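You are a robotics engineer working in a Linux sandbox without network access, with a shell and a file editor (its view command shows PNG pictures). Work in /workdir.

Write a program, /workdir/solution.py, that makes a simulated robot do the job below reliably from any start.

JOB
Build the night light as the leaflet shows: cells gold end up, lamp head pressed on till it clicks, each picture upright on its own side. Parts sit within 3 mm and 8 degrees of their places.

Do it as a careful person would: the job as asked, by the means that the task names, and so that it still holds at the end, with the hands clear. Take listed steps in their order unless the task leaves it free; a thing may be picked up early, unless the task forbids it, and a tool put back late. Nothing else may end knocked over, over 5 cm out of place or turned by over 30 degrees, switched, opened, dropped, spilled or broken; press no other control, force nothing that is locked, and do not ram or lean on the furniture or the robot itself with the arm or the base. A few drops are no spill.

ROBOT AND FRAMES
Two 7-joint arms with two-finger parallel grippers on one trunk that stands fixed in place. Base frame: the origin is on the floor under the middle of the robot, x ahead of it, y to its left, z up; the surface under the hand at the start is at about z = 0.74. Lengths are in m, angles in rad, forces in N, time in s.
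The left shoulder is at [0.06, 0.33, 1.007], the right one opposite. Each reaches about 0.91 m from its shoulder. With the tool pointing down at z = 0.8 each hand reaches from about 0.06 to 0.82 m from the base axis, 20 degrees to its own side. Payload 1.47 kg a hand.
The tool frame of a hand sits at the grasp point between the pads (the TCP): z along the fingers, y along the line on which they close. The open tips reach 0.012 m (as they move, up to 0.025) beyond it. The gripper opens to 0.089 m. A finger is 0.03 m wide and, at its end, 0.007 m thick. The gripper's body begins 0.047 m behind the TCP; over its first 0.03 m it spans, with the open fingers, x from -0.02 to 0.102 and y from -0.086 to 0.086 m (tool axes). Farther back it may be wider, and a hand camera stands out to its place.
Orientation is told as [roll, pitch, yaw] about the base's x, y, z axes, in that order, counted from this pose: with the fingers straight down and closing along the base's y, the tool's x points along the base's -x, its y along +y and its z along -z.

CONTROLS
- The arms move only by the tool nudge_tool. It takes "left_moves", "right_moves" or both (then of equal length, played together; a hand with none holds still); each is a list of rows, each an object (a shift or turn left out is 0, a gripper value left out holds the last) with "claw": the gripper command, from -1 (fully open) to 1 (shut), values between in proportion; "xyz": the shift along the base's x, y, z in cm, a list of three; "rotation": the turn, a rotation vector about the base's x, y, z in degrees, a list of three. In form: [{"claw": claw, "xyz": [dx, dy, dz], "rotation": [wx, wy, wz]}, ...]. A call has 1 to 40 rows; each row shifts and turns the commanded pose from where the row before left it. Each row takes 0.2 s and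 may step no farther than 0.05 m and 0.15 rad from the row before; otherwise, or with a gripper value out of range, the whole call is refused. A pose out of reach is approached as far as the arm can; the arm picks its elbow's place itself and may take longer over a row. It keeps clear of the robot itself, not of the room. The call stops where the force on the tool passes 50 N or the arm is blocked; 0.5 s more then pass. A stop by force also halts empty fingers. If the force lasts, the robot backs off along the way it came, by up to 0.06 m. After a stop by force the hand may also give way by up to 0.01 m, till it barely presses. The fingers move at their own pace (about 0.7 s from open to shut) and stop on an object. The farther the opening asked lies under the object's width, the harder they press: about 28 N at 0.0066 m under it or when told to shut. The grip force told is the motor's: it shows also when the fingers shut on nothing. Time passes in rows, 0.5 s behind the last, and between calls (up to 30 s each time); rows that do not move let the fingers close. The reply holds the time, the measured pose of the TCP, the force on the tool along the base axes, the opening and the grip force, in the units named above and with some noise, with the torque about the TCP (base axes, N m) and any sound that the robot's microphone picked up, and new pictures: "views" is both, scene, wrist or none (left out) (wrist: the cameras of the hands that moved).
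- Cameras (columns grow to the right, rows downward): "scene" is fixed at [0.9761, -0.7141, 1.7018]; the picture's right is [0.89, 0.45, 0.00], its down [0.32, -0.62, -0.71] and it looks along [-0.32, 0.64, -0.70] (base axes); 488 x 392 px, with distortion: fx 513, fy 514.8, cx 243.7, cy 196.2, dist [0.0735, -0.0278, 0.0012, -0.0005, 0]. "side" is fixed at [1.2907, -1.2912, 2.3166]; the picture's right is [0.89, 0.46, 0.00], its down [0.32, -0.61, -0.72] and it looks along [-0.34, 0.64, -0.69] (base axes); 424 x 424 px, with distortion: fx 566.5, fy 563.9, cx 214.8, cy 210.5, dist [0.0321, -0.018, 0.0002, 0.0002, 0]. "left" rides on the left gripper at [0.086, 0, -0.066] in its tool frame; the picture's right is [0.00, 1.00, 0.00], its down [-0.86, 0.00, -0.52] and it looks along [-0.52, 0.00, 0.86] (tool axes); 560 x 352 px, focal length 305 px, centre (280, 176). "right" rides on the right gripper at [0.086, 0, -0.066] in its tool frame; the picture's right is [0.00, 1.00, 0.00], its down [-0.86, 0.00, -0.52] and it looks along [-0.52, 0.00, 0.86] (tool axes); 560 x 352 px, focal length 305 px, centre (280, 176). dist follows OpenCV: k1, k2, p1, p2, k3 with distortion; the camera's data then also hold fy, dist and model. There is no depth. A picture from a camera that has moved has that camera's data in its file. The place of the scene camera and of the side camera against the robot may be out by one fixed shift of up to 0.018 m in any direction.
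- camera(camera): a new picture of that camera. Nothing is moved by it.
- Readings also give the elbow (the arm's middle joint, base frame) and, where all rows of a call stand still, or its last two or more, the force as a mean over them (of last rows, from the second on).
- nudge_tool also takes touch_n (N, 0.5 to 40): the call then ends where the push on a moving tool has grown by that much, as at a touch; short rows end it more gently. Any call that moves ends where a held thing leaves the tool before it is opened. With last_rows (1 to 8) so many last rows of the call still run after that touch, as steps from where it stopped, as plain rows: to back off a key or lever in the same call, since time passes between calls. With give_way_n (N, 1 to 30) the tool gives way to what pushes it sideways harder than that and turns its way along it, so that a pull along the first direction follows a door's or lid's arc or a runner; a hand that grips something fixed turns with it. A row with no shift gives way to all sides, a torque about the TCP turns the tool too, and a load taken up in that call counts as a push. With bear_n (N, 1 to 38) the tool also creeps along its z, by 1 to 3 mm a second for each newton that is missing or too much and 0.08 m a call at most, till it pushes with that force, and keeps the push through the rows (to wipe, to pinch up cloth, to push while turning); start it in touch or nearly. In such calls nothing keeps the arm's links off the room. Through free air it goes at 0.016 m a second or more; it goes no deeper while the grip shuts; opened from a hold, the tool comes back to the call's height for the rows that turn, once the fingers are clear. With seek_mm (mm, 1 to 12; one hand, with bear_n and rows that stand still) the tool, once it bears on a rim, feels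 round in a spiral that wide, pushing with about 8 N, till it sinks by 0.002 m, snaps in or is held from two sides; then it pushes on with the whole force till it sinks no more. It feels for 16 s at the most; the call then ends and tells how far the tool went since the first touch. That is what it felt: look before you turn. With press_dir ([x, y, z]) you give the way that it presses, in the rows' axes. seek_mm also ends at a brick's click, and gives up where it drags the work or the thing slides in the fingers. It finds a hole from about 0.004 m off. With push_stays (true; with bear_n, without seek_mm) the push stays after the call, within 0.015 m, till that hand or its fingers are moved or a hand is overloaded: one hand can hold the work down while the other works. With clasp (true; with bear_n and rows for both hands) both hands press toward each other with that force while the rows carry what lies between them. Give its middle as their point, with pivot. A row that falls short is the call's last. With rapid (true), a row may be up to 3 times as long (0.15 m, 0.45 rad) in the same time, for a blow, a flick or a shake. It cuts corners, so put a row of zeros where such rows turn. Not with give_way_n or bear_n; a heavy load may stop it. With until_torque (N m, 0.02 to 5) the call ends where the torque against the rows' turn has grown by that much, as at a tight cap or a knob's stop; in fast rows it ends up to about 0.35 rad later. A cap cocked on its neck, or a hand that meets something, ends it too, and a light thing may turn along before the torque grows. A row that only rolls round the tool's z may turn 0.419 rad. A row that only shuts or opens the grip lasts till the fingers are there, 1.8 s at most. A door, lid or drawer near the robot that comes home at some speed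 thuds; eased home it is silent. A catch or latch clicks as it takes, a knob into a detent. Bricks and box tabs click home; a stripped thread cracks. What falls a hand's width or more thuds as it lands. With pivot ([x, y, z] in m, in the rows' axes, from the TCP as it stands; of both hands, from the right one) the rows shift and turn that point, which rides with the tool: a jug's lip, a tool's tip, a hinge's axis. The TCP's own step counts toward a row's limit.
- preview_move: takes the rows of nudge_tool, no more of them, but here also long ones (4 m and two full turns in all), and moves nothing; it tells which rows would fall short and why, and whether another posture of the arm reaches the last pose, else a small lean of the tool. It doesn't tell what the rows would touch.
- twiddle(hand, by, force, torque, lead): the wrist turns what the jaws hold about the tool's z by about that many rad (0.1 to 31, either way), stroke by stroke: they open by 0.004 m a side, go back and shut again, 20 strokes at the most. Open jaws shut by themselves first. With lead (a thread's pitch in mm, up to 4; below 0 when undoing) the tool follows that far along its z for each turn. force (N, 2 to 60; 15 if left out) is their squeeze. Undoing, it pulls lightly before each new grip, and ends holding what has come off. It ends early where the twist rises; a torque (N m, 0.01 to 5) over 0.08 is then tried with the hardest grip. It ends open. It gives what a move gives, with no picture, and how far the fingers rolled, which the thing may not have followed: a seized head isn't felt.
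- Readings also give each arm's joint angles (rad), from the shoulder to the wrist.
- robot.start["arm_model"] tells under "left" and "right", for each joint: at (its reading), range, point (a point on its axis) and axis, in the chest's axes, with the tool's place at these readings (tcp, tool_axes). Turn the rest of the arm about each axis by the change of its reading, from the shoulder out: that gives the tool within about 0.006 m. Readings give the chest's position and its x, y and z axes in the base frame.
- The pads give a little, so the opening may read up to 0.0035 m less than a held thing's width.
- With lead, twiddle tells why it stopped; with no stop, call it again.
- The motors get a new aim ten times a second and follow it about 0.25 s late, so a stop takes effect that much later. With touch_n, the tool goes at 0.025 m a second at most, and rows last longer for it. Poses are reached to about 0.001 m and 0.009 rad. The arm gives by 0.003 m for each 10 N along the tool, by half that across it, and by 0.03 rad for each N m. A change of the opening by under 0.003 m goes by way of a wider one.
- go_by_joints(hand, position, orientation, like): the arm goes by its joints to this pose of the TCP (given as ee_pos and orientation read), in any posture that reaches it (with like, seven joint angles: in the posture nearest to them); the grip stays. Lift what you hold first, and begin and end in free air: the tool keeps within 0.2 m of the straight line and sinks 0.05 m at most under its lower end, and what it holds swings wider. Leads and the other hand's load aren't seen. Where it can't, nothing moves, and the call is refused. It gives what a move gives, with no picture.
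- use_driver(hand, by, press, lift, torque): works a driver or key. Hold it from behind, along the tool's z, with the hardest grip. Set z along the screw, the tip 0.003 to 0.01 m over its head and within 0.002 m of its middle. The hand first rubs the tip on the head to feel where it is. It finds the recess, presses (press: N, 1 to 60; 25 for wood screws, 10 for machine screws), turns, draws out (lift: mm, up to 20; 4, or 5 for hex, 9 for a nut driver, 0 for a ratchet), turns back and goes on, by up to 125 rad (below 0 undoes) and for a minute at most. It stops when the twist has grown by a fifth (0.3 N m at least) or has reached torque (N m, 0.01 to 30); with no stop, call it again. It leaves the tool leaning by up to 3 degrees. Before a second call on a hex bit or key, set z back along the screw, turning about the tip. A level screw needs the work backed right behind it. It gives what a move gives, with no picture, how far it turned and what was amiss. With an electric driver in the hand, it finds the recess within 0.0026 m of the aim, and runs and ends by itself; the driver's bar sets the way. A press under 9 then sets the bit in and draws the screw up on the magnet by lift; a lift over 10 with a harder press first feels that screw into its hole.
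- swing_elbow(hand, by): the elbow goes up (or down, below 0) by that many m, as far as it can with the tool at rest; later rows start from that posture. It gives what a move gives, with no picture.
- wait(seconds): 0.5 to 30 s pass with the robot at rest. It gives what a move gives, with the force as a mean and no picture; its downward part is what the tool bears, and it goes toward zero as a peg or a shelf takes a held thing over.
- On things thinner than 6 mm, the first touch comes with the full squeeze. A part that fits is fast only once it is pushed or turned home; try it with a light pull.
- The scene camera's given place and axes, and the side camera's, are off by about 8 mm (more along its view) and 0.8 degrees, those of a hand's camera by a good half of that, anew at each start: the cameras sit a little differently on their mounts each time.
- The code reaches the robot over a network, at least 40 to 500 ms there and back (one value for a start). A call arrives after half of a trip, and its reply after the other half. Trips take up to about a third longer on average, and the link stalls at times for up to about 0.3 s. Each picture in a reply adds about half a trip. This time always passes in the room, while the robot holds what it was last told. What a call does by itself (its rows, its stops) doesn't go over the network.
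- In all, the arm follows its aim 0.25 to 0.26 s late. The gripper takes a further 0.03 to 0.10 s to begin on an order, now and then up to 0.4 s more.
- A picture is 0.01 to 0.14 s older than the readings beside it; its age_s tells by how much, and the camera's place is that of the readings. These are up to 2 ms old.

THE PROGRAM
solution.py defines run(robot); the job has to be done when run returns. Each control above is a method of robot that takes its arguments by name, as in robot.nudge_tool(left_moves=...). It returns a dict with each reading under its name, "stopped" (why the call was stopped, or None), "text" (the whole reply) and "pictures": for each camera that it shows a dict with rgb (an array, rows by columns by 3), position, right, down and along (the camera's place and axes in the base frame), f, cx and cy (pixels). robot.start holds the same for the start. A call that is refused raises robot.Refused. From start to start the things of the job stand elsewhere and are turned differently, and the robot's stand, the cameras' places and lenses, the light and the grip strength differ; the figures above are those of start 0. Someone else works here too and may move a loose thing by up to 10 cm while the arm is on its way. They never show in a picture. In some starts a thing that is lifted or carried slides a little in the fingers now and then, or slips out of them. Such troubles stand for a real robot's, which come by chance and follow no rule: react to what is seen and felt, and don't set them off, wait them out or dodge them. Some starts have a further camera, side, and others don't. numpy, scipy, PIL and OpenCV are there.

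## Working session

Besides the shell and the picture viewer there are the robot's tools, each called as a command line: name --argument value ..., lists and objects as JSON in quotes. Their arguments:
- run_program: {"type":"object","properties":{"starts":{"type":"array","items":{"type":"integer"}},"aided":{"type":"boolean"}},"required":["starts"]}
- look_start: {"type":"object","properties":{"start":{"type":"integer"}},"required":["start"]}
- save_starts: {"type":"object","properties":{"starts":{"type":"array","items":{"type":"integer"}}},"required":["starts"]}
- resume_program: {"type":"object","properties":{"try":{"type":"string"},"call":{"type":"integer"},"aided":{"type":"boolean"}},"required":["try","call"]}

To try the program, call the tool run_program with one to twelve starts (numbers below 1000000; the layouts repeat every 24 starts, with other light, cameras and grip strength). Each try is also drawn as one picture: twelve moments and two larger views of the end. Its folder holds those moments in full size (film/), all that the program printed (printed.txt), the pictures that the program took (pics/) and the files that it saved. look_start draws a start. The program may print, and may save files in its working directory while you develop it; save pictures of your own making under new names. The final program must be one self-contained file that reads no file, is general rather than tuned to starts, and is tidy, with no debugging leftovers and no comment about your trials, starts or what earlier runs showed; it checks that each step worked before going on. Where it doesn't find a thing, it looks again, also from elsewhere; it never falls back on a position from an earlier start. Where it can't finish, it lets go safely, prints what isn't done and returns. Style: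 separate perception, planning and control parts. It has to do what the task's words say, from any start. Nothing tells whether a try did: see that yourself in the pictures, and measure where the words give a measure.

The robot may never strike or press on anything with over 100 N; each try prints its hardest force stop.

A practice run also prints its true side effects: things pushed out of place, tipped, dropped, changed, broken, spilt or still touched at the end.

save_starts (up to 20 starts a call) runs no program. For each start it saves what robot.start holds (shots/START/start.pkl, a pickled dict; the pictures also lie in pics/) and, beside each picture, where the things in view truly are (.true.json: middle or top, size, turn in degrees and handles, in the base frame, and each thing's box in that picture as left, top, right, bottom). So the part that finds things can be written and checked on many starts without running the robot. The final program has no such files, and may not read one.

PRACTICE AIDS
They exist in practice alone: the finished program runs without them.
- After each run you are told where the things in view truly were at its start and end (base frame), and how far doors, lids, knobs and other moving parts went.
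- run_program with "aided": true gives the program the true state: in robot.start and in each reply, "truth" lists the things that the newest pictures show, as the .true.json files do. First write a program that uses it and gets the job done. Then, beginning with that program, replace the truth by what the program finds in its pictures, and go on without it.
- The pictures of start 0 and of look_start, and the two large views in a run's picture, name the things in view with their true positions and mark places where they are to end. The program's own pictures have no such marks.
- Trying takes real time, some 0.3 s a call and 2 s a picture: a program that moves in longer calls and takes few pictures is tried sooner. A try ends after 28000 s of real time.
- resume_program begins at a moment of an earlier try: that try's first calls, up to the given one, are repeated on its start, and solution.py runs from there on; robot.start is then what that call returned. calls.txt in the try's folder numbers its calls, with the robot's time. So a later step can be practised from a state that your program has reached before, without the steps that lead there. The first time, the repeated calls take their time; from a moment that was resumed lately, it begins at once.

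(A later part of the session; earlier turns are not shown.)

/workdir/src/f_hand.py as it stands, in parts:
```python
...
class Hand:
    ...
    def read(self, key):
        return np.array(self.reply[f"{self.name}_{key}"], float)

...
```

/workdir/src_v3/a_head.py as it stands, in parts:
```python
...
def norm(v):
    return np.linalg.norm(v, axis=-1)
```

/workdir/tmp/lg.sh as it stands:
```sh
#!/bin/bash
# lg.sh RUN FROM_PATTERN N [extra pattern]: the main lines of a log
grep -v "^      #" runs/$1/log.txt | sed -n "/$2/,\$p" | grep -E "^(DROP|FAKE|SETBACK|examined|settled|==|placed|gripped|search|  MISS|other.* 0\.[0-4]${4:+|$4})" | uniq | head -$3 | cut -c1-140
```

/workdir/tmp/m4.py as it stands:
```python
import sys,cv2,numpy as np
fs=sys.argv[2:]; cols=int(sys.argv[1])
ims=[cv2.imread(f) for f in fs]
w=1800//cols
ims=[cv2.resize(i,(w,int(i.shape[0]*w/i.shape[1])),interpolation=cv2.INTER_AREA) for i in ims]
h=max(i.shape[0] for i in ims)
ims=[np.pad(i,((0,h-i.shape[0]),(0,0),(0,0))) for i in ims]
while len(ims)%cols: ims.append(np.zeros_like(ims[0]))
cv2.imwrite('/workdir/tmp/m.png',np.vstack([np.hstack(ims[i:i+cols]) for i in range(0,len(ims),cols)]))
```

run_program --starts '[129,130,131,132,133,134,135,136]'

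```text
start 129: the program ran to its end; ended at 2341 s after 908 calls; force stops 0; side effects: none; picture: runs/018_start129/film.png
truly, at the start (base frame, m): night light base middle [0.599, 0.038, 0.759], turned -38.0 degrees; battery cell middle [0.424, 0.177, 0.77], turned -59.0 degrees; battery cell middle [0.455, 0.126, 0.77], turned -59.0 degrees; grooved post middle [0.471, 0.205, 0.812], turned -59.0 degrees; grooved post middle [0.502, 0.154, 0.812], turned -59.0 degrees; grooved post middle [0.519, 0.233, 0.812], turned -149.0 degrees; grooved post middle [0.549, 0.182, 0.812], turned 31.0 degrees; cat panel middle [0.749, -0.025, 0.8], turned -44.0 degrees; moon panel middle [0.693, -0.083, 0.8], turned -44.0 degrees; cloud panel middle [0.777, 0.003, 0.8], turned -44.0 degrees; star panel middle [0.721, -0.054, 0.8], turned -44.0 degrees; top frame middle [0.41, 0.004, 0.745], turned -38.0 degrees; lantern roof middle [0.557, -0.153, 0.764], turned -80.0 degrees; lamp head middle [0.744, -0.192, 0.771], turned -160.0 degrees; post holder middle [0.486, 0.178, 0.749], turned -59.0 degrees
truly, at the end (base frame, m): night light base middle [0.598, 0.037, 0.759], turned -38.0 degrees; battery cell middle [0.593, 0.045, 0.784], turned 82.0 degrees; battery cell middle [0.606, 0.034, 0.784], turned 82.0 degrees; grooved post middle [0.591, 0.106, 0.813], turned -128.0 degrees; grooved post middle [0.533, 0.032, 0.813], turned -37.0 degrees; grooved post middle [0.503, 0.153, 0.812], turned 121.0 degrees; grooved post middle [0.608, -0.033, 0.814], turned 52.0 degrees; cat panel middle [0.653, 0.013, 0.792], turned 66.0 degrees; moon panel middle [0.523, -0.072, 0.741], turned 99.0 degrees; cloud panel middle [0.628, 0.079, 0.814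], turned -36.0 degrees; star panel middle [0.562, 0.069, 0.814], turned -127.0 degrees; top frame middle [0.41, 0.004, 0.745], turned -38.0 degrees; lantern roof middle [0.556, -0.155, 0.764], turned -81.0 degrees; lamp head middle [0.599, 0.04, 0.802], turned -105.0 degrees
Stopped: the base was not found
Not fitted: post, moon panel, cat panel, top frame, roof
FAKE base; DROP panel; the cloud panel slipped out of the fingers; DROP panel; the star panel slipped out of the fingers; DROP panel; the cat panel slipped out of the fingers; DROP panel; the moon panel slipped out of the fingers; the left arm fell short: stopped in row 2 (left hand): the force on the tool changed by as much as was asked; the commanded pose now lies on the row's line, as far along

start 130: the program ran to its end; ended at 1915 s after 707 calls; force stops 0; side effects: none; picture: runs/018_start130/film.png
truly, at the start (base frame, m): night light base middle [0.502, 0.071, 0.759], turned -21.0 degrees; battery cell middle [0.388, 0.242, 0.77], turned -50.0 degrees; battery cell middle [0.427, 0.196, 0.77], turned -50.0 degrees; grooved post middle [0.43, 0.277, 0.812], turned -50.0 degrees; grooved post middle [0.469, 0.231, 0.812], turned -50.0 degrees; grooved post middle [0.472, 0.313, 0.812], turned -140.0 degrees; grooved post middle [0.511, 0.267, 0.812], turned 40.0 degrees; cat panel middle [0.693, 0.016, 0.8], turned -53.0 degrees; moon panel middle [0.629, -0.032, 0.8], turned -53.0 degrees; cloud panel middle [0.725, 0.04, 0.8], turned -53.0 degrees; star panel middle [0.661, -0.008, 0.8], turned -53.0 degrees; top frame middle [0.305, 0.116, 0.745], turned -58.0 degrees; lantern roof middle [0.663, -0.224, 0.764], turned -53.0 degrees; lamp head middle [0.376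, 0.001, 0.771], turned 80.0 degrees; post holder middle [0.449, 0.253, 0.749], turned -50.0 degrees; night light leaflet middle [0.724, 0.296, 0.873], turned -45.0 degrees
truly, at the end (base frame, m): night light base middle [0.516, 0.084, 0.759], turned -9.0 degrees; grooved post middle [0.477, 0.141, 0.813], turned -99.0 degrees; grooved post middle [0.461, 0.048, 0.813], turned -10.0 degrees; grooved post middle [0.57, 0.126, 0.813], turned 171.0 degrees; grooved post middle [0.554, 0.033, 0.813], turned 81.0 degrees; cat panel middle [0.693, 0.016, 0.8], turned -53.0 degrees; moon panel middle [0.629, -0.033, 0.8], turned -53.0 degrees; cloud panel middle [0.581, 0.206, 0.741], turned -37.0 degrees; star panel middle [0.556, 0.094, 0.799], turned -137.0 degrees; top frame middle [0.305, 0.116, 0.745], turned -58.0 degrees; lantern roof middle [0.663, -0.224, 0.764], turned -53.0 degrees; lamp head middle [0.515, 0.087, 0.802], turned 88.0 degrees; post holder middle [0.449, 0.253, 0.749], turned -50.0 degrees
Stopped: the fingers missed the star panel
Not fitted: lamp, post, star panel, cloud panel, moon panel, cat panel, top frame, roof
FAKE post holder; the post holder keeps moving; miss; miss; DROP panel; the star panel slipped out of the fingers; DROP panel; the cloud panel slipped out of the fingers; the star panel keeps moving; the fingers missed the star panel

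start 131: the program ran to its end; ended at 2030 s after 850 calls; force stops 0; side effects: none; picture: runs/018_start131/film.png
truly, at the start (base frame, m): night light base middle [0.593, -0.008, 0.759], turned -90.0 degrees; battery cell middle [0.637, 0.181, 0.77], turned -81.0 degrees; battery cell middle [0.646, 0.122, 0.77], turned -81.0 degrees; grooved post middle [0.691, 0.19, 0.812], turned -81.0 degrees; grooved post middle [0.701, 0.131, 0.812], turned -81.0 degrees; grooved post middle [0.745, 0.199, 0.812], turned -171.0 degrees; grooved post middle [0.755, 0.139, 0.812], turned 9.0 degrees; cat panel middle [0.707, -0.206, 0.8], turned -87.0 degrees; moon panel middle [0.627, -0.21, 0.8], turned -87.0 degrees; cloud panel middle [0.747, -0.204, 0.8], turned -87.0 degrees; star panel middle [0.667, -0.208, 0.8], turned -87.0 degrees; top frame middle [0.526, 0.139, 0.745], turned -95.0 degrees; lantern roof middle [0.49, -0.206, 0.764], turned -104.0 degrees; lamp head middle [0.467, -0.081, 0.771], turned -108.0 degrees; panel holder middle [0.686, -0.208, 0.755], turned -87.0 degrees
truly, at the end (base frame, m): night light base middle [0.593, -0.008, 0.759], turned -90.0 degrees; battery cell middle [0.596, 0.001, 0.784], turned 149.0 degrees; battery cell middle [0.596, -0.017, 0.784], turned 15.0 degrees; grooved post middle [0.549, 0.04, 0.813], turned -90.0 degrees; grooved post middle [0.643, 0.04, 0.813], turned -179.0 degrees; grooved post middle [0.643, -0.054, 0.813], turned 91.0 degrees; grooved post middle [0.549, -0.055, 0.813], turned 0.0 degrees; cat panel middle [0.74, -0.04, 0.741], turned 173.0 degrees; moon panel middle [0.627, -0.211, 0.8], turned -87.0 degrees; cloud panel middle [0.643, -0.007, 0.814], turned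 -89.0 degrees; star panel middle [0.595, 0.04, 0.814], turned 0.0 degrees; top frame middle [0.526, 0.139, 0.745], turned -95.0 degrees; lantern roof middle [0.476, -0.204, 0.764], turned -104.0 degrees; lamp head middle [0.596, -0.008, 0.802], turned -114.0 degrees
Stopped: the moves bring it no further
Not fitted: moon panel, cat panel, top frame, roof
miss; FAKE lamp; the lamp keeps moving; DROP panel; the cloud panel slipped out of the fingers; there is no free way for the left arm; DROP panel; the star panel slipped out of the fingers; DROP panel; the cat panel slipped out of the fingers

start 132: the program ran to its end; ended at 1186 s after 461 calls; force stops 0; side effects: none; picture: runs/018_start132/film.png
truly, at the start (base frame, m): night light base middle [0.548, 0.025, 0.759], turned -92.0 degrees; battery cell middle [0.586, 0.214, 0.77], turned -97.0 degrees; battery cell middle [0.579, 0.154, 0.77], turned -97.0 degrees; grooved post middle [0.641, 0.207, 0.812], turned -97.0 degrees; grooved post middle [0.634, 0.148, 0.812], turned -97.0 degrees; grooved post middle [0.695, 0.201, 0.812], turned 173.0 degrees; grooved post middle [0.689, 0.141, 0.812], turned -7.0 degrees; cat panel middle [0.665, -0.175, 0.8], turned -106.0 degrees; moon panel middle [0.588, -0.153, 0.8], turned -106.0 degrees; cloud panel middle [0.703, -0.187, 0.8], turned -106.0 degrees; star panel middle [0.626, -0.164, 0.8], turned -106.0 degrees; top frame middle [0.45, 0.188, 0.745], turned -103.0 degrees; lantern roof middle [0.457, -0.225, 0.764], turned 43.0 degrees; lamp head middle [0.404, -0.104, 0.771], turned -14.0 degrees; panel holder middle [0.644, -0.17, 0.755], turned -106.0 degrees; post holder middle [0.636, 0.177, 0.749], turned -97.0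 degrees
truly, at the end (base frame, m): night light base middle [0.545, 0.026, 0.759], turned -92.0 degrees; battery cell middle [0.548, 0.036, 0.784], turned 103.0 degrees; battery cell middle [0.548, 0.019, 0.784], turned 28.0 degrees; grooved post middle [0.503, 0.076, 0.813], turned -92.0 degrees; grooved post middle [0.597, 0.072, 0.813], turned 178.0 degrees; grooved post middle [0.594, -0.022, 0.813], turned 88.0 degrees; grooved post middle [0.499, -0.019, 0.813], turned -2.0 degrees; cat panel middle [0.5, 0.029, 0.814], turned -92.0 degrees; moon panel middle [0.547, -0.021, 0.814], turned -2.0 degrees; cloud panel middle [0.595, 0.026, 0.814], turned 88.0 degrees; star panel middle [0.55, 0.074, 0.814], turned 178.0 degrees; top frame middle [0.548, 0.028, 0.875], turned 178.0 degrees; lantern roof middle [0.549, 0.027, 0.896], turned 88.0 degrees; lamp head middle [0.548, 0.027, 0.802], turned -2.0 degrees
The night light is built.
FAKE base; DROP panel; the cloud panel slipped out of the fingers; DROP panel; the moon panel slipped out of the fingers; DROP roof; the roof slipped out of the fingers

start 133: the program ran to its end; ended at 594 s after 259 calls; force stops 0; side effects: none; picture: runs/018_start133/film.png
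truly, at the start (base frame, m): night light base middle [0.483, 0.454, 0.759], turned 7.0 degrees; battery cell middle [0.296, 0.427, 0.77], turned -1.0 degrees; battery cell middle [0.356, 0.426, 0.77], turned -1.0 degrees; grooved post middle [0.297, 0.482, 0.812], turned -1.0 degrees; grooved post middle [0.357, 0.481, 0.812], turned -1.0 degrees; grooved post middle [0.298, 0.537, 0.812], turned -91.0 degrees; grooved post middle [0.358, 0.536, 0.812], turned 89.0 degrees; cat panel middle [0.667, 0.508, 0.8], turned -2.0 degrees; moon panel middle [0.665, 0.428, 0.8], turned -2.0 degrees; cloud panel middle [0.669, 0.548, 0.8], turned -2.0 degrees; star panel middle [0.666, 0.468, 0.8], turned -2.0 degrees; top frame middle [0.353, 0.289, 0.745], turned -160.0 degrees; lantern roof middle [0.717, 0.333, 0.764], turned 37.0 degrees; lamp head middle [0.517, 0.306, 0.771], turned -120.0 degrees; post holder middle [0.328, 0.48, 0.749], turned -1.0 degrees; night light leaflet middle [0.481, 0.746, 0.873], turned -14.0 degrees
truly, at the end (base frame, m): night light base middle [0.484, 0.456, 0.759], turned 7.0 degrees; battery cell middle [0.492, 0.46, 0.784], turned -68.0 degrees; battery cell middle [0.474, 0.458, 0.784], turned -52.0 degrees; grooved post middle [0.441, 0.406, 0.813], turned 7.0 degrees; grooved post middle [0.43, 0.5, 0.813], turned -83.0 degrees; grooved post middle [0.524, 0.51, 0.813], turned -173.0 degrees; grooved post middle [0.535, 0.417, 0.813], turned 97.0 degrees; cat panel middle [0.668, 0.507, 0.8], turned -2.0 degrees; moon panel middle [0.665, 0.429, 0.8], turned -2.0 degrees; cloud panel middle [0.478, 0.506, 0.814], turned 6.0 degrees; star panel middle [0.581, 0.534, 0.758], turned -2.0 degrees; top frame middle [0.353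, 0.289, 0.745], turned -160.0 degrees; lantern roof middle [0.717, 0.333, 0.764], turned 37.0 degrees; lamp head middle [0.483, 0.459, 0.802], turned -98.0 degrees; post holder middle [0.328, 0.48, 0.749], turned -1.0 degrees; night light leaflet middle [0.481, 0.746, 0.873], turned -14.0 degrees
Stopped: no grasp reaches both the star panel and its place
Not fitted: star panel, moon panel, cat panel, top frame, roof
FAKE base; DROP panel; the star panel slipped out of the fingers; DROP panel; the cloud panel slipped out of the fingers; no grasp reaches both the star panel and its place

start 134: the program ran to its end; ended at 737 s after 330 calls; force stops 0; side effects: none; picture: runs/018_start134/film.png
truly, at the start (base frame, m): night light base middle [0.61, 0.073, 0.759], turned -47.0 degrees; battery cell middle [0.457, 0.203, 0.77], turned -43.0 degrees; battery cell middle [0.502, 0.162, 0.77], turned -43.0 degrees; grooved post middle [0.495, 0.243, 0.812], turned -43.0 degrees; grooved post middle [0.539, 0.203, 0.812], turned -43.0 degrees; grooved post middle [0.532, 0.284, 0.812], turned -133.0 degrees; grooved post middle [0.576, 0.243, 0.812], turned 47.0 degrees; cat panel middle [0.771, -0.027, 0.8], turned -56.0 degrees; moon panel middle [0.705, -0.072, 0.8], turned -56.0 degrees; cloud panel middle [0.804, -0.005, 0.8], turned -56.0 degrees; star panel middle [0.738, -0.05, 0.8], turned -56.0 degrees; top frame middle [0.375, 0.099, 0.745], turned -36.0 degrees; lantern roof middle [0.693, -0.208, 0.764], turned 123.0 degrees; lamp head middle [0.561, -0.108, 0.771], turned -41.0 degrees; post holder middle [0.517, 0.222, 0.749], turned -43.0 degrees
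truly, at the end (base frame, m): night light base middle [0.613, 0.1, 0.759], turned -44.0 degrees; battery cell middle [0.608, 0.109, 0.784], turned 46.0 degrees; battery cell middle [0.621, 0.097, 0.784], turned 80.0 degrees; grooved post middle [0.613, 0.169, 0.813], turned -134.0 degrees; grooved post middle [0.548, 0.102, 0.813], turned -44.0 degrees; grooved post middle [0.681, 0.104, 0.813], turned 137.0 degrees; grooved post middle [0.616, 0.036, 0.813], turned 46.0 degrees; cat panel middle [0.581, 0.07, 0.814], turned -44.0 degrees; moon panel middle [0.741, 0.102, 0.741], turned -9.0 degrees; cloud panel middle [0.646, 0.137, 0.814], turned -44.0 degrees; star panel middle [0.58, 0.135, 0.814], turned 47.0 degrees; top frame middle [0.375, 0.099, 0.745], turned -36.0 degrees; lantern roof middle [0.693, -0.208, 0.764], turned 123.0 degrees; lamp head middle [0.615, 0.103, 0.802], turned -46.0 degrees
Stopped: no grasp reaches both the moon panel and its place
Not fitted: moon panel, top frame, roof
miss; FAKE panel holder; the panel holder keeps moving; DROP panel; the cat panel slipped out of the fingers; DROP panel; the moon panel slipped out of the fingers; no grasp reaches both the moon panel and its place

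start 135: the program ran to its end; ended at 1919 s after 900 calls; force stops 0; side effects: none; picture: runs/018_start135/film.png
truly, at the start (base frame, m): night light base middle [0.635, -0.067, 0.759], turned 95.0 degrees; battery cell middle [0.51, 0.086, 0.77], turned -33.0 degrees; battery cell middle [0.561, 0.054, 0.77], turned -33.0 degrees; grooved post middle [0.54, 0.132, 0.812], turned -33.0 degrees; grooved post middle [0.59, 0.1, 0.812], turned -33.0 degrees; grooved post middle [0.57, 0.179, 0.812], turned -123.0 degrees; grooved post middle [0.62, 0.146, 0.812], turned 57.0 degrees; cat panel middle [0.801, -0.128, 0.8], turned -47.0 degrees; moon panel middle [0.742, -0.183, 0.8], turned -47.0 degrees; cloud panel middle [0.83, -0.101, 0.8], turned -47.0 degrees; star panel middle [0.771, -0.156, 0.8], turned -47.0 degrees; top frame middle [0.438, -0.02, 0.745], turned 47.0 degrees; lantern roof middle [0.728, -0.322, 0.764], turned 64.0 degrees; lamp head middle [0.534, -0.159, 0.771], turned 42.0 degrees; post holder middle [0.565, 0.115, 0.749], turned -33.0 degrees; panel holder middle [0.786, -0.143, 0.755], turned -47.0 degrees
truly, at the end (base frame, m): night light base middle [0.635, -0.067, 0.759], turned 95.0 degrees; battery cell middle [0.632, -0.06, 0.784], turned -126.0 degrees; battery cell middle [0.633, -0.077, 0.784], turned -55.0 degrees; grooved post middle [0.54, 0.132, 0.812], turned -33.0 degrees; grooved post middle [0.59, 0.1, 0.812], turned -33.0 degrees; grooved post middle [0.57, 0.179, 0.812], turned -123.0 degrees; grooved post middle [0.62, 0.146, 0.812], turned 57.0 degrees; cat panel middle [0.801, -0.128, 0.8], turned -47.0 degrees; moon panel middle [0.742, -0.183, 0.8], turned -47.0 degrees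; cloud panel middle [0.83, -0.101, 0.8], turned -47.0 degrees; star panel middle [0.771, -0.156, 0.8], turned -47.0 degrees; top frame middle [0.438, -0.02, 0.745], turned 47.0 degrees; lantern roof middle [0.728, -0.322, 0.764], turned 64.0 degrees; lamp head middle [0.546, -0.077, 0.771], turned 75.0 degrees
Stopped: the base was not found
Not fitted: lamp, post, post, post, post, star panel, cloud panel, moon panel, cat panel, top frame, roof
the cell slipped out of the fingers; FAKE base; the base was not found

start 136: the program ran to its end; ended at 670 s after 318 calls; force stops 0; side effects: none; picture: runs/018_start136/film.png
truly, at the start (base frame, m): night light base middle [0.568, -0.026, 0.759], turned -41.0 degrees; battery cell middle [0.459, 0.165, 0.77], turned -51.0 degrees; battery cell middle [0.497, 0.118, 0.77], turned -51.0 degrees; grooved post middle [0.502, 0.2, 0.812], turned -51.0 degrees; grooved post middle [0.54, 0.153, 0.812], turned -51.0 degrees; grooved post middle [0.545, 0.234, 0.812], turned -141.0 degrees; grooved post middle [0.583, 0.187, 0.812], turned 39.0 degrees; cat panel middle [0.766, -0.072, 0.8], turned -39.0 degrees; moon panel middle [0.716, -0.134, 0.8], turned -39.0 degrees; cloud panel middle [0.791, -0.041, 0.8], turned -39.0 degrees; star panel middle [0.741, -0.103, 0.8], turned -39.0 degrees; top frame middle [0.388, 0.014, 0.745], turned -45.0 degrees; lantern roof middle [0.654, -0.241, 0.764], turned -61.0 degrees; lamp head middle [0.517, -0.162, 0.771], turned 21.0 degrees; post holder middle [0.521, 0.175, 0.749], turned -51.0 degrees; panel holder middle [0.754, -0.089, 0.755], turned -39.0 degrees
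truly, at the end (base frame, m): night light base middle [0.567, -0.026, 0.759], turned -41.0 degrees; battery cell middle [0.562, -0.018, 0.784], turned 48.0 degrees; battery cell middle [0.574, -0.029, 0.784], turned 81.0 degrees; grooved post middle [0.564, 0.044, 0.813], turned -131.0 degrees; grooved post middle [0.502, -0.028, 0.813], turned -41.0 degrees; grooved post middle [0.634, -0.019, 0.813], turned 139.0 degrees; grooved post middle [0.573, -0.089, 0.813], turned 49.0 degrees; cat panel middle [0.766, -0.072, 0.8], turned -39.0 degrees; moon panel middle [0.716, -0.135, 0.8], turned -39.0 degrees; cloud panel middle [0.599, 0.013, 0.814], turned -41.0 degrees; star panel middle [0.742, -0.103, 0.8], turned 141.0 degrees; top frame middle [0.388, 0.014, 0.745], turned -45.0 degrees; lantern roof middle [0.654, -0.241, 0.764], turned -61.0 degrees; lamp head middle [0.568, -0.023, 0.802], turned 42.0 degrees
Stopped: there is no free way for the left arm
Not fitted: post, star panel, moon panel, cat panel, top frame, roof
FAKE base; miss; DROP panel; the star panel slipped out of the fingers; miss; there is no free way for the left arm
```

```bash
cd /workdir; tmp/lg.sh 018_start135 "FAKE" 24 "follow base"; echo; tmp/lg.sh 018_start129 "FAKE" 8 "follow base"; for s in 132 133 136; do tmp/lg.sh 018_start$s "FAKE" 4 "follow base"; done; ls runs/018_start135/o*gone* | head -3
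```

```text
FAKE move base [0.0272 0.0402 0.    ]
follow base [-6.41 -7.61  0.  ] 1.157 0.05984 110
search base 0.3748 [ 0.7329 -0.1011  0.74  ]
search base 0.4538 [ 0.6335 -0.0688  0.74  ]
search base 0.4479 [ 0.6335 -0.0687  0.74  ]
search base 0.3506 [ 0.6275 -0.0667  0.74  ]
SETBACK the base was not found
examined lamp 0.8919 [ 0.5466 -0.0777  0.7713] [ 0.0006 -0.0001  1.    ]
settled None [ 0.5466 -0.0777  0.7715] [ 0. -0.  1.]
== lamp right [ 0. -0.  0.] 0.046 base [0.   0.   0.03] [0. 0. 1.]
gripped 0.045 [ 0.24 -0.69 49.53] [ 0.    0.   49.63]
follow base [-7.35 -6.92 -0.  ] 1.635 0.07863 112
search base 0.3703 [ 0.7465 -0.0879  0.74  ]
search base 0.4441 [ 0.6337 -0.0686  0.74  ]
search base 0.4408 [ 0.6337 -0.0686  0.74  ]
search base 0.3455 [ 0.6277 -0.0665  0.74  ]
SETBACK the base was not found
examined lamp 0.8999 [ 0.5463 -0.0788  0.7715] [-0.0005  0.0003  1.    ]
settled None [ 0.5463 -0.0788  0.7715] [-0.  0.  1.]
== lamp right [ 0. -0.  0.] 0.046 base [0.   0.   0.03] [0. 0. 1.]
gripped 0.0451 [-0.21 -0.58 50.41] [ 0.    0.   49.63]
follow base [-6.43 -7.76  0.  ] 0.7702 0.09563 112
search base 0.3688 [ 0.7327 -0.101   0.74  ]
search base 0.4503 [ 0.6336 -0.0688  0.74  ]

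FAKE move base [0.0144 0.0359 0.    ]
follow base [ 6.78 -7.04 -0.  ] -2.744 0.2658 172
search base 0.4506 [0.5997 0.039  0.74  ]
search base 0.5144 [0.5997 0.0391 0.74  ]
search base 0.5387 [0.5998 0.039  0.74  ]
search base 0.5566 [0.5998 0.0389 0.74  ]
follow base [ 0.0936  0.3172 -0.    ] 0.05508 0.8776 156
follow base [0.4523 0.0053 0.    ] 0.0789 0.9375 226
FAKE move base [-0.0584  0.0049  0.    ]
follow base [-3.18 -2.73 -0.  ] -4.39 0.1665 229
search base 0.6531 [0.5495 0.0271 0.74  ]
follow base [0.2806 0.335  0.    ] 0.08166 0.8894 235
FAKE move base [ 0.0119 -0.0438  0.    ]
follow base [-7.42  6.66  0.  ] -8.749 0.2597 147
search base 0.9643 [0.4815 0.4565 0.74  ]
follow base [ 0.0511 -0.0448  0.    ] 0.005478 0.9185 135
FAKE move base [0.0245 0.0296 0.    ]
follow base [-6.92  7.82 -0.  ] -0.1884 0.04925 173
search base 0.8322 [ 0.5682 -0.0231  0.74  ]
follow base [0.0432 0.3726 0.    ] 0.009657 0.9595 188
runs/018_start135/o034_gone.jpg
runs/018_start135/o041_gone.jpg
runs/018_start135/o048_gone.jpg
```

```bash
cd /workdir; for s in 136 134 133; do echo "--- $s"; tmp/lg.sh 018_start$s "DROP" 32; done
```

```text
--- 136
DROP star panel 3 13 [ 0.6879 -0.0708  0.9618]
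SETBACK the star panel slipped out of the fingers
examined star panel 0.767 [ 0.6536 -0.0406  0.8064] [-0.5768  0.1804  0.7967]
settled None [ 0.6536 -0.0406  0.8064] [-0.5768  0.1804  0.7967]
other post 0.405 334
examined post 0.7623 [ 0.6352 -0.0165  0.8131] [0.0172 0.0259 0.9995]
settled None [ 0.6352 -0.0165  0.8131] [0.0172 0.0259 0.9995]
== star panel right [ 0. 20.  0.] 0.003 panel holder [0.    0.02  0.006] [0. 0. 1.]
gripped 0.0033 [ 12.72  -0.1  124.27] [ 12.66   0.   124.88]
  MISS
placed 22.99 0.7045 1
placed 5.975 0.8337 1
placed 0.1557 0.9787 1
examined post 0.7508 [ 0.6358 -0.0159  0.8132] [0.035  0.0427 0.9985]
settled None [ 0.6358 -0.0159  0.8132] [0.035  0.0427 0.9985]
== post left [ 0. -0.  0.] 0.018 base [0.047 0.047 0.02 ] [0. 0. 1.]
gripped 0.0181 [ -0.11  -0.2  105.03] [  0.     0.   104.82]
SETBACK there is no free way for the left arm
--- 134
DROP cat panel 7 9 [0.6218 0.0597 0.9424]
SETBACK the cat panel slipped out of the fingers
examined cat panel 0.9211 [0.621  0.0433 0.8144] [-0.0685 -0.0694  0.9952]
settled None [0.621  0.0433 0.8144] [-0.0685 -0.0694  0.9952]
other post 0.4325 361
examined post 0.7187 [0.6131 0.0332 0.813 ] [-0.0394 -0.0466  0.9981]
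settled None [0.6131 0.0332 0.813 ] [-0.0394 -0.0466  0.9981]
== cat panel right [-0. 12. 90.] 0.084 panel holder [0.    0.02  0.006] [0. 0. 1.]
gripped 0.0839 [-20.85   0.62 105.33] [-21.21  -0.   106.29]
placed 0.1485 0.9884 1
examined post 0.6644 [0.6155 0.0355 0.8129] [0.0006 0.0008 1.    ]
settled base [0.6149 0.0359 0.813 ] [-0. -0.  1.]
== cat panel right [-0. 12. 90.] 0.084 base [ 0.    -0.047  0.02 ] [0. 0. 1.]
gripped 0.0839 [-21.92   0.22 107.49] [-21.21  -0.   106.29]
placed 0.3096 1 1
== moon panel right [ 0. 12.  0.] 0.003 base [0.047 0.    0.02 ] [0. 0. 1.]
gripped 0.0027 [-19.46  -0.4  106.81] [-19.96   0.   105.87]
DROP moon panel 12 15 [0.6556 0.041  0.9541]
SETBACK the moon panel slipped out of the fingers
examined moon panel 0.9442 [0.7402 0.1016 0.7403] [0.1566 0.9874 0.0242]
settled None [0.7402 0.1016 0.7403] [0.1566 0.9874 0.0242]
SETBACK no grasp reaches both the moon panel and its place
--- 133
DROP star panel 3 15 [0.6222 0.4691 0.9424]
SETBACK the star panel slipped out of the fingers
examined star panel 0.8678 [0.5806 0.5336 0.7577] [ 0.0333  0.9994 -0.0022]
settled None [0.5806 0.5336 0.7577] [ 0.0333  0.9994 -0.0022]
other moon panel 0.4404 250
examined moon panel 0.9603 [0.6642 0.4284 0.8006] [0.0002 0.0199 0.9998]
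settled panel holder [0.6642 0.4277 0.8005] [-0.  0.  1.]
== cloud panel left [ 0. -0.  0.] 0.003 base [0.    0.047 0.02 ] [0. 0. 1.]
gripped 0.0026 [ -0.56  -0.37 107.6 ] [  0.     0.   107.97]
DROP cloud panel 0 8 [0.6665 0.5459 0.9317]
SETBACK the cloud panel slipped out of the fingers
examined cloud panel 0.9052 [0.667  0.5258 0.8162] [-0.0149 -0.4198  0.9075]
settled None [0.667  0.5258 0.8162] [-0.0149 -0.4198  0.9075]
== cloud panel left [ 0. -0.  0.] 0.003 base [0.    0.047 0.02 ] [0. 0. 1.]
gripped 0.0033 [ -0.19   0.32 124.38] [  0.     0.   124.97]
placed -0.2054 1 1
SETBACK no grasp reaches both the star panel and its place
```

```bash
cd /workdir; for s in 131; do echo "--- $s"; tmp/lg.sh 018_start$s "DROP" 150 | grep -v "^settled\|^gripped\|^other" | cut -c1-130; done; grep -l "keeps moving\|^search" runs/01[0-6]*/log.txt | while read f; do sed -n '/^found/,$p' $f | grep -H --label=$f "^search\|keeps moving" | head -2; done
```

```text
--- 131
DROP cloud panel 3 9 [ 0.7073 -0.1359  0.9549]
SETBACK the cloud panel slipped out of the fingers
examined cloud panel 0.778 [0.7068 0.0879 0.7564] [0.1748 0.9553 0.2385]
examined cat panel 0.8731 [ 0.7055 -0.2066  0.8006] [-0.0187 -0.0003  0.9998]
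== cloud panel left [ -0. -55.  90.] 0.084 base [0.    0.047 0.02 ] [0. 0. 1.]
SETBACK there is no free way for the left arm
examined cloud panel 0.8531 [0.7388 0.0192 0.741 ] [-0.0942  0.9954  0.0164]
== cloud panel left [ -0. -55.  90.] 0.084 base [0.    0.047 0.02 ] [0. 0. 1.]
placed -0.271 0.7805 1
== star panel right [ 0. -0.  0.] 0.003 base [-0.047  0.     0.02 ] [0. 0. 1.]
DROP star panel 2 14 [ 0.663  -0.1706  0.9533]
SETBACK the star panel slipped out of the fingers
examined star panel 0.8073 [ 0.5838 -0.1305  0.7574] [-0.7697 -0.6384 -0.0045]
== drag star panel left [  0.  -0. 180.] [ 0.5693 -0.1305  0.7823] [-0.03  0.    0.  ]
examined star panel 0.9585 [ 0.5669 -0.1293  0.7418] [-0.879  -0.4768 -0.0062]
examined roof 0.9173 [ 0.4787 -0.2009  0.763 ] [ 0.0002 -0.004   1.    ]
== star panel left [ -0. -55.  90.] 0.084 None [ 0.736  -0.0357  0.7415] [0.0488 0.9988 0.    ]
examined star panel 0.9575 [0.7401 0.0211 0.7418] [0.0495 0.9988 0.0005]
examined roof 0.9268 [ 0.475  -0.2044  0.7626] [ 0.0011 -0.0032  1.    ]
== star panel left [ -0. -55.  90.] 0.084 base [-0.047  0.     0.02 ] [0. 0. 1.]
placed 0.04839 0.956 1
== cat panel right [ 0. -0.  0.] 0.003 base [ 0.    -0.047  0.02 ] [0. 0. 1.]
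DROP cat panel 0 11 [ 0.7055 -0.2061  0.9548]
SETBACK the cat panel slipped out of the fingers
examined cat panel 0.9286 [ 0.7397 -0.3218  0.7412] [ 0.0716 -0.9974  0.0075]
== cat panel right [ -0. -65.  90.] 0.084 None [0.7453 0.0128 0.7415] [-0.1209 -0.9927  0.    ]
examined cat panel 0.9441 [ 0.7389 -0.0395  0.7414] [-0.1245 -0.9922  0.0051]
== cat panel right [ -0. -55.  90.] 0.084 None [0.7453 0.0128 0.7415] [-0.1209 -0.9927  0.    ]
examined cat panel 0.9459 [ 0.7389 -0.0409  0.7416] [-0.1198 -0.9928  0.0015]
== cat panel right [ -0. -55.  90.] 0.084 None [0.7453 0.0128 0.7415] [-0.1209 -0.9927  0.    ]
examined cat panel 0.9489 [ 0.7388 -0.0411  0.7418] [-0.1212 -0.9926  0.0036]
== cat panel right [ -0. -55.  90.] 0.084 None [0.7453 0.0128 0.7415] [-0.1209 -0.9927  0.    ]
examined cat panel 0.9563 [ 0.7392 -0.0409  0.7414] [-0.119  -0.9929  0.0034]
== cat panel right [ -0. -55.  90.] 0.084 None [0.7453 0.0128 0.7415] [-0.1209 -0.9927  0.    ]
examined cat panel 0.9494 [ 0.7395 -0.0412  0.7417] [-0.1194 -0.9928  0.0027]
== cat panel right [ -0. -55.  90.] 0.084 None [0.7453 0.0128 0.7415] [-0.1209 -0.9927  0.    ]
examined cat panel 0.9505 [ 0.7397 -0.0409  0.7416] [-0.1225 -0.9925  0.0012]
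== cat panel right [ -0. -55.  90.] 0.084 None [0.7453 0.0128 0.7415] [-0.1209 -0.9927  0.    ]
examined cat panel 0.9603 [ 0.7392 -0.0411  0.7416] [-0.1244 -0.9922  0.0005]
== cat panel right [ -0. -55.  90.] 0.084 None [0.7453 0.0128 0.7415] [-0.1209 -0.9927  0.    ]
examined cat panel 0.9543 [ 0.7392 -0.0408  0.7417] [-0.1213 -0.9926  0.003 ]
== cat panel right [ -0. -55.  90.] 0.084 None [0.7453 0.0128 0.7415] [-0.1209 -0.9927  0.    ]
examined cat panel 0.9553 [ 0.7393 -0.0416  0.7415] [-0.1177 -0.993   0.0064]
== cat panel right [ -0. -55.  90.] 0.084 None [0.7453 0.0128 0.7415] [-0.1209 -0.9927  0.    ]
examined cat panel 0.9566 [ 0.7388 -0.0407  0.7413] [-0.1134 -0.9935  0.0067]
== cat panel right [ -0. -55.  90.] 0.084 None [0.7453 0.0128 0.7415] [-0.1209 -0.9927  0.    ]
examined cat panel 0.9449 [ 0.7389 -0.0409  0.7414] [-0.1194 -0.9928  0.0023]
== cat panel right [ -0. -55.  90.] 0.084 None [0.7453 0.0128 0.7415] [-0.1209 -0.9927  0.    ]
examined cat panel 0.9441 [ 0.739  -0.0414  0.7414] [-0.1172 -0.9931  0.0073]
== cat panel right [ -0. -55.  90.] 0.084 None [0.7453 0.0128 0.7415] [-0.1209 -0.9927  0.    ]
examined cat panel 0.9539 [ 0.7388 -0.0408  0.7416] [-0.1222 -0.9925  0.0027]
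== cat panel right [ -0. -55.  90.] 0.084 None [0.7453 0.0128 0.7415] [-0.1209 -0.9927  0.    ]
examined cat panel 0.9475 [ 0.7395 -0.0406  0.7416] [-0.1189 -0.9929  0.0024]
== cat panel right [ -0. -55.  90.] 0.084 None [0.7453 0.0128 0.7415] [-0.1209 -0.9927  0.    ]
examined cat panel 0.9491 [ 0.7391 -0.0411  0.7414] [-0.117  -0.9931  0.0097]
== cat panel right [ -0. -55.  90.] 0.084 None [0.7453 0.0128 0.7415] [-0.1209 -0.9927  0.    ]
examined cat panel 0.9471 [ 0.7393 -0.0411  0.7415] [-0.1173 -0.9931  0.0023]
== cat panel right [ -0. -55.  90.] 0.084 None [0.7453 0.0128 0.7415] [-0.1209 -0.9927  0.    ]
examined cat panel 0.9569 [ 0.7387 -0.0408  0.7415] [-0.1179 -0.993   0.0032]
== cat panel right [ -0. -55.  90.] 0.084 None [0.7453 0.0128 0.7415] [-0.1209 -0.9927  0.    ]
examined cat panel 0.9483 [ 0.7384 -0.0405  0.7416] [-0.1142 -0.9935  0.0034]
== cat panel right [ -0. -55.  90.] 0.084 None [0.7453 0.0128 0.7415] [-0.1209 -0.9927  0.    ]
examined cat panel 0.9487 [ 0.7389 -0.041   0.7415] [-0.1163 -0.9932  0.0031]
== cat panel right [ -0. -55.  90.] 0.084 None [0.7453 0.0128 0.7415] [-0.1209 -0.9927  0.    ]
examined cat panel 0.9511 [ 0.739  -0.0411  0.7415] [-0.123  -0.9924  0.0004]
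== cat panel right [ -0. -55.  90.] 0.084 None [0.7453 0.0128 0.7415] [-0.1209 -0.9927  0.    ]
examined cat panel 0.9498 [ 0.7398 -0.0404  0.7417] [-0.1224 -0.9925  0.0029]
== cat panel right [ -0. -55.  90.] 0.084 None [0.7453 0.0128 0.7415] [-0.1209 -0.9927  0.    ]
examined cat panel 0.9473 [ 0.7385 -0.0413  0.7415] [-0.1179 -0.993   0.0038]
== cat panel right [ -0. -55.  90.] 0.084 None [0.7453 0.0128 0.7415] [-0.1209 -0.9927  0.    ]
examined cat panel 0.9508 [ 0.7393 -0.0417  0.7415] [-0.121  -0.9926  0.0081]
== cat panel right [ -0. -55.  90.] 0.084 None [0.7453 0.0128 0.7415] [-0.1209 -0.9927  0.    ]
examined cat panel 0.9472 [ 0.7395 -0.0405  0.7415] [-0.1257 -0.9921  0.0021]
== cat panel right [ -0. -55.  90.] 0.084 None [0.7453 0.0128 0.7415] [-0.1209 -0.9927  0.    ]
examined cat panel 0.9445 [ 0.7392 -0.0408  0.7417] [-0.1246 -0.9922  0.0007]
== cat panel right [ -0. -55.  90.] 0.084 None [0.7453 0.0128 0.7415] [-0.1209 -0.9927  0.    ]
examined cat panel 0.9477 [ 0.7393 -0.0405  0.7415] [-0.1178 -0.993   0.0018]
== cat panel right [ -0. -55.  90.] 0.084 None [0.7453 0.0128 0.7415] [-0.1209 -0.9927  0.    ]
examined cat panel 0.9472 [ 0.7389 -0.0405  0.7417] [-0.1171 -0.9931  0.0022]
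runs/012_start102/log.txt:search post holder 0.9135 [0.4928 0.2045 0.74  ]
runs/012_start102/log.txt:SETBACK the post holder keeps moving
runs/016_start124/log.txt:search panel holder 0.8203 [ 0.685  -0.0288  0.74  ]
runs/016_start124/log.txt:SETBACK the panel holder keeps moving
runs/016_start127/log.txt:SETBACK the top frame keeps moving
```

```bash
cd /workdir; f() { ls runs/018_start$1/o*examined* | tail -$2 | head -2; }; python3 tmp/m4.py 4 $(f 134 3) $(f 131 3) $(ls runs/018_start133/o*examined* | head -2) $(f 130 3) 
```

```text
(no output)
```

View /workdir/tmp/m.png

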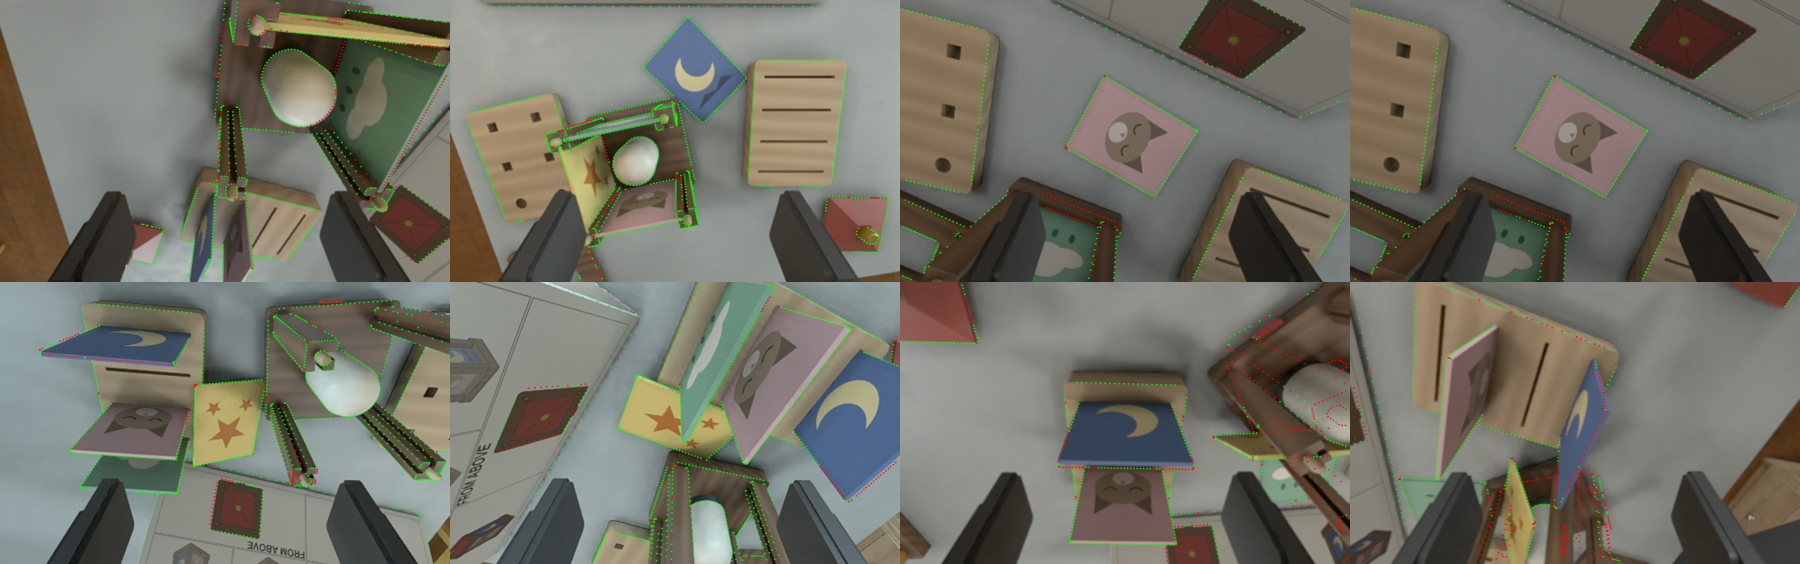

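```bash
cd /workdir; for f in runs/01[0-8]*/log.txt; do python3 - $f <<'E'
import sys,re
L=open(sys.argv[1]).read().split('\n')
for i,l in enumerate(L):
    if l.startswith('SETBACK') and 'slipped' in l and not any(x.startswith('DROP') for x in L[max(0,i-25):i]):
        j=max(k for k in range(i) if L[k].startswith('gripped'))
        print(sys.argv[1],l)
        for x in L[j-1:i]:
            if x.startswith('      #'): print('    ',re.sub(r' q\[.*?\]| e\[.*?\]| F \[.*?\]','',x.strip())[:150])
E
done; grep -h "^in hand" runs/01[0-8]*/log.txt | python3 -c "
import sys,re,numpy as np
v=np.array([[float(x) for x in re.findall(r'-?\d+\.?\d*',l)[:3]] for l in sys.stdin]); n=np.linalg.norm(v,axis=1); print(len(n),(n>3).sum(),np.round(v[n>3],1).tolist())"
```

```text
runs/013_start105/log.txt SETBACK the cell slipped out of the fingers
     #65 r 1r [0 0 0] (1)  -> [448.5 125.6 799.3] g 0.0146  t 180.7
     #66 r 5r [ 0.  0. 24.]   -> [447.5 125.3 823.8] g 0.0146  t 182.6
     #67 r 1r [0. 0. 0.]  {'views': 'wrist'} -> [447.5 125.2 823.3] g 0.0146  t 183.8
     #68 r 3r [  0.   0. 100.]   -> [448.3 124.8 923.1] g 0.0146  t 185.8
     #69 r 0r [0 0 0]  go_by_joints -> [610.5  32.5 923.6] g 0.0001 stopped (right hand): the held thing left the tool; the commanded pose t 190
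runs/013_start105/log.txt SETBACK the cell slipped out of the fingers
     #65 r 1r [0 0 0] (1)  -> [448.5 125.6 799.3] g 0.0146  t 180.7
     #66 r 5r [ 0.  0. 24.]   -> [447.5 125.3 823.8] g 0.0146  t 182.6
     #67 r 1r [0. 0. 0.]  {'views': 'wrist'} -> [447.5 125.2 823.3] g 0.0146  t 183.8
     #68 r 3r [  0.   0. 100.]   -> [448.3 124.8 923.1] g 0.0146  t 185.8
     #69 r 0r [0 0 0]  go_by_joints -> [610.5  32.5 923.6] g 0.0001 stopped (right hand): the held thing left the tool; the commanded pose t 190
runs/013_start109/log.txt SETBACK the post slipped out of the fingers
     #125 l 1r [0 0 0] (1)  -> [298.1 537.3 863.2] g 0.0179  t 248.4
     #126 l 5r [ 0.  0. 24.]   -> [298.  536.5 887.4] g 0.0179  t 250.2
     #127 l 1r [0. 0. 0.]  {'views': 'wrist'} -> [297.7 536.5 887. ] g 0.0179  t 251.1
     #128 l 4r [  0.   0. 140.]   -> [ 297.7  537.8 1025.6] g 0.0179  t 252.9
     #129 l 0r [0 0 0]  go_by_joints -> [ 519.9  509.7 1027.3] g 0 stopped (left hand): the held thing left the tool; the commanded pose  t 255.2 heard: th
runs/013_start109/log.txt SETBACK the post slipped out of the fingers
     #125 l 1r [0 0 0] (1)  -> [298.1 537.3 863.2] g 0.0179  t 248.4
     #126 l 5r [ 0.  0. 24.]   -> [298.  536.5 887.4] g 0.0179  t 250.2
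     #127 l 1r [0. 0. 0.]  {'views': 'wrist'} -> [297.7 536.5 887. ] g 0.0179  t 251.1
     #128 l 4r [  0.   0. 140.]   -> [ 297.7  537.8 1025.6] g 0.0179  t 252.9
     #129 l 0r [0 0 0]  go_by_joints -> [ 519.9  509.7 1027.3] g 0 stopped (left hand): the held thing left the tool; the commanded pose  t 255.2 heard: th
runs/015_start126/log.txt SETBACK the roof slipped out of the fingers
     #402 r 1r [0 0 0] (1)  -> [ 607.6 -131.   796.9] g 0.0182  t 880.4
     #403 r 5r [-0.  0. 20.]   -> [ 608.4 -130.2  816.3] g 0.0002  t 882.1
runs/015_start127/log.txt SETBACK the post slipped out of the fingers
     #213 l 1r [0 0 0] (1)  -> [713.3  48.7 769.5] g 0.0183  t 448.9
     #214 l 5r [-0.  0. 24.]   -> [713.   48.7 793.3] g 0.0183  t 450.6
     #215 l 1r [0. 0. 0.]  {'views': 'wrist'} -> [713.2  48.6 793.4] g 0.0183  t 451.4
     #216 l 3r [ 0.  0. 80.]   -> [713.4  48.2 874. ] g 0.0183  t 453.8
     #217 l 0r [0 0 0]  go_by_joints -> [595.4 -19.4 971.3] g 0.0001 stopped (left hand): the held thing left the tool; the commanded pose  t 456.4
runs/016_start121/log.txt SETBACK the cat panel slipped out of the fingers
     #303 l 1r [0 0 0] (1)  -> [420.7 -39.6 754.7] g 0.0844  t 722.7
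     #304 l 8r [ 0.   0.  36.2]   -> [420.7 -39.6 788.9] g 0.0844  t 725.1
     #305 l 1r [0. 0. 0.]  {'views': 'wrist'} -> [420.7 -39.5 788.6] g 0.0844  t 726.1
     #306 l 7r [  0.   0. 240.]   -> [ 421.   -38.  1027.8] g 0.0841  t 730.1
     #307 l 0r [0 0 0]  go_by_joints -> [ 421.4  -39.2 1029.2] g 0 stopped (left hand): the held thing left the tool; the commanded pose  t 731.2 heard: th
runs/016_start125/log.txt SETBACK the top frame slipped out of the fingers
     #330 r 1r [0 0 0] (1)  -> [290.3 118.9 766.2] g 0.0295  t 798.4
     #331 r 5r [-0.  0. 20.]   -> [290.  119.4 786.1] g 0.0295  t 800.3
     #332 r 1r [0. 0. 0.]  {'views': 'wrist'} -> [289.9 119.3 785.8] g 0.0295  t 801.4
     #333 r 4r [  0.   0. 140.]   -> [290.4 117.4 926.7] g 0.0001  t 804.2
runs/016_start127/log.txt SETBACK the post slipped out of the fingers
     #101 l 1r [0 0 0] (1)  -> [683.4 145.5 862.8] g 0.018  t 222.8
     #102 l 5r [ 0.  0. 24.]   -> [683.7 145.2 887.4] g 0.018  t 224.5
     #103 l 1r [0. 0. 0.]  {'views': 'wrist'} -> [683.6 145.  887.4] g 0.018  t 225.3
     #104 l 3r [ 0.   0.  98.8]   -> [684.1 145.5 984.6] g 0 stopped in row 3 (left hand): the held thing left the tool; the comman t 228.5
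runs/018_start135/log.txt SETBACK the cell slipped out of the fingers
     #54 l 1r [0 0 0] (1)  -> [510.5  79.  798.2] g 0.0141  t 152.8
     #55 l 5r [-0.  0. 24.]   -> [509.6  79.5 821.4] g 0.0141  t 154.4
     #56 l 1r [0. 0. 0.]  {'views': 'wrist'} -> [509.8  79.4 821.7] g 0.0141  t 155.2
     #57 l 1r [ 0.  0. 20.]   -> [509.7  79.3 841.7] g 0.0141  t 156.5
     #58 l 0r [0 0 0]  go_by_joints -> [630.9 -53.  869. ] g 0.0001 stopped (left hand): the held thing left the tool; the commanded pose  t 160.7
1763 47 [[-5.0, -0.7, 10.9], [-0.2, -0.1, 5.3], [-0.1, 0.1, -6.8], [-0.2, 0.0, -14.8], [0.1, -0.3, -4.7], [0.1, 1.4, 3.8], [-0.4, 1.9, -8.7], [-1.0, -2.6, -1.4], [0.0, 2.9, 3.3], [0.0, 0.0, -4.8], [-0.1, 3.8, 3.3], [0.1, 0.7, 3.4], [0.4, 1.4, -7.0], [0.1, 3.5, 0.3], [0.1, 12.6, 2.5], [-0.0, 3.5, 0.2], [-1.1, 0.0, -5.1], [0.0, 0.2, -7.4], [0.1, 2.0, 3.1], [-0.0, -0.1, 3.2], [-0.1, -0.4, -18.8], [0.2, 0.6, -4.8], [-4.0, 0.0, 0.8], [-0.1, -0.4, -4.8], [-0.3, -0.5, -3.3], [0.2, 0.3, -18.1], [0.0, -0.4, -17.9], [-0.2, -0.0, 11.5], [0.4, -18.7, 1.4], [0.0, -0.1, 3.7], [0.1, 0.4, -6.4], [0.2, 0.0, -6.6], [-0.0, -0.3, 6.1], [-0.2, -1.7, -6.9], [0.3, 0.2, -18.1], [0.1, 0.4, -18.2], [0.5, -0.1, -6.3], [0.2, -5.2, 1.5], [0.3, 0.2, -3.5], [0.1, 14.8, 1.0], [-0.0, 0.1, -17.9], [-0.3, 0.4, -9.7], [0.3, -1.4, -18.7], [3.4, -0.4, -0.4], [0.2, 0.4, -4.1], [2.3, 0.1, -5.1], [0.2, 0.1, -5.7]]
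```

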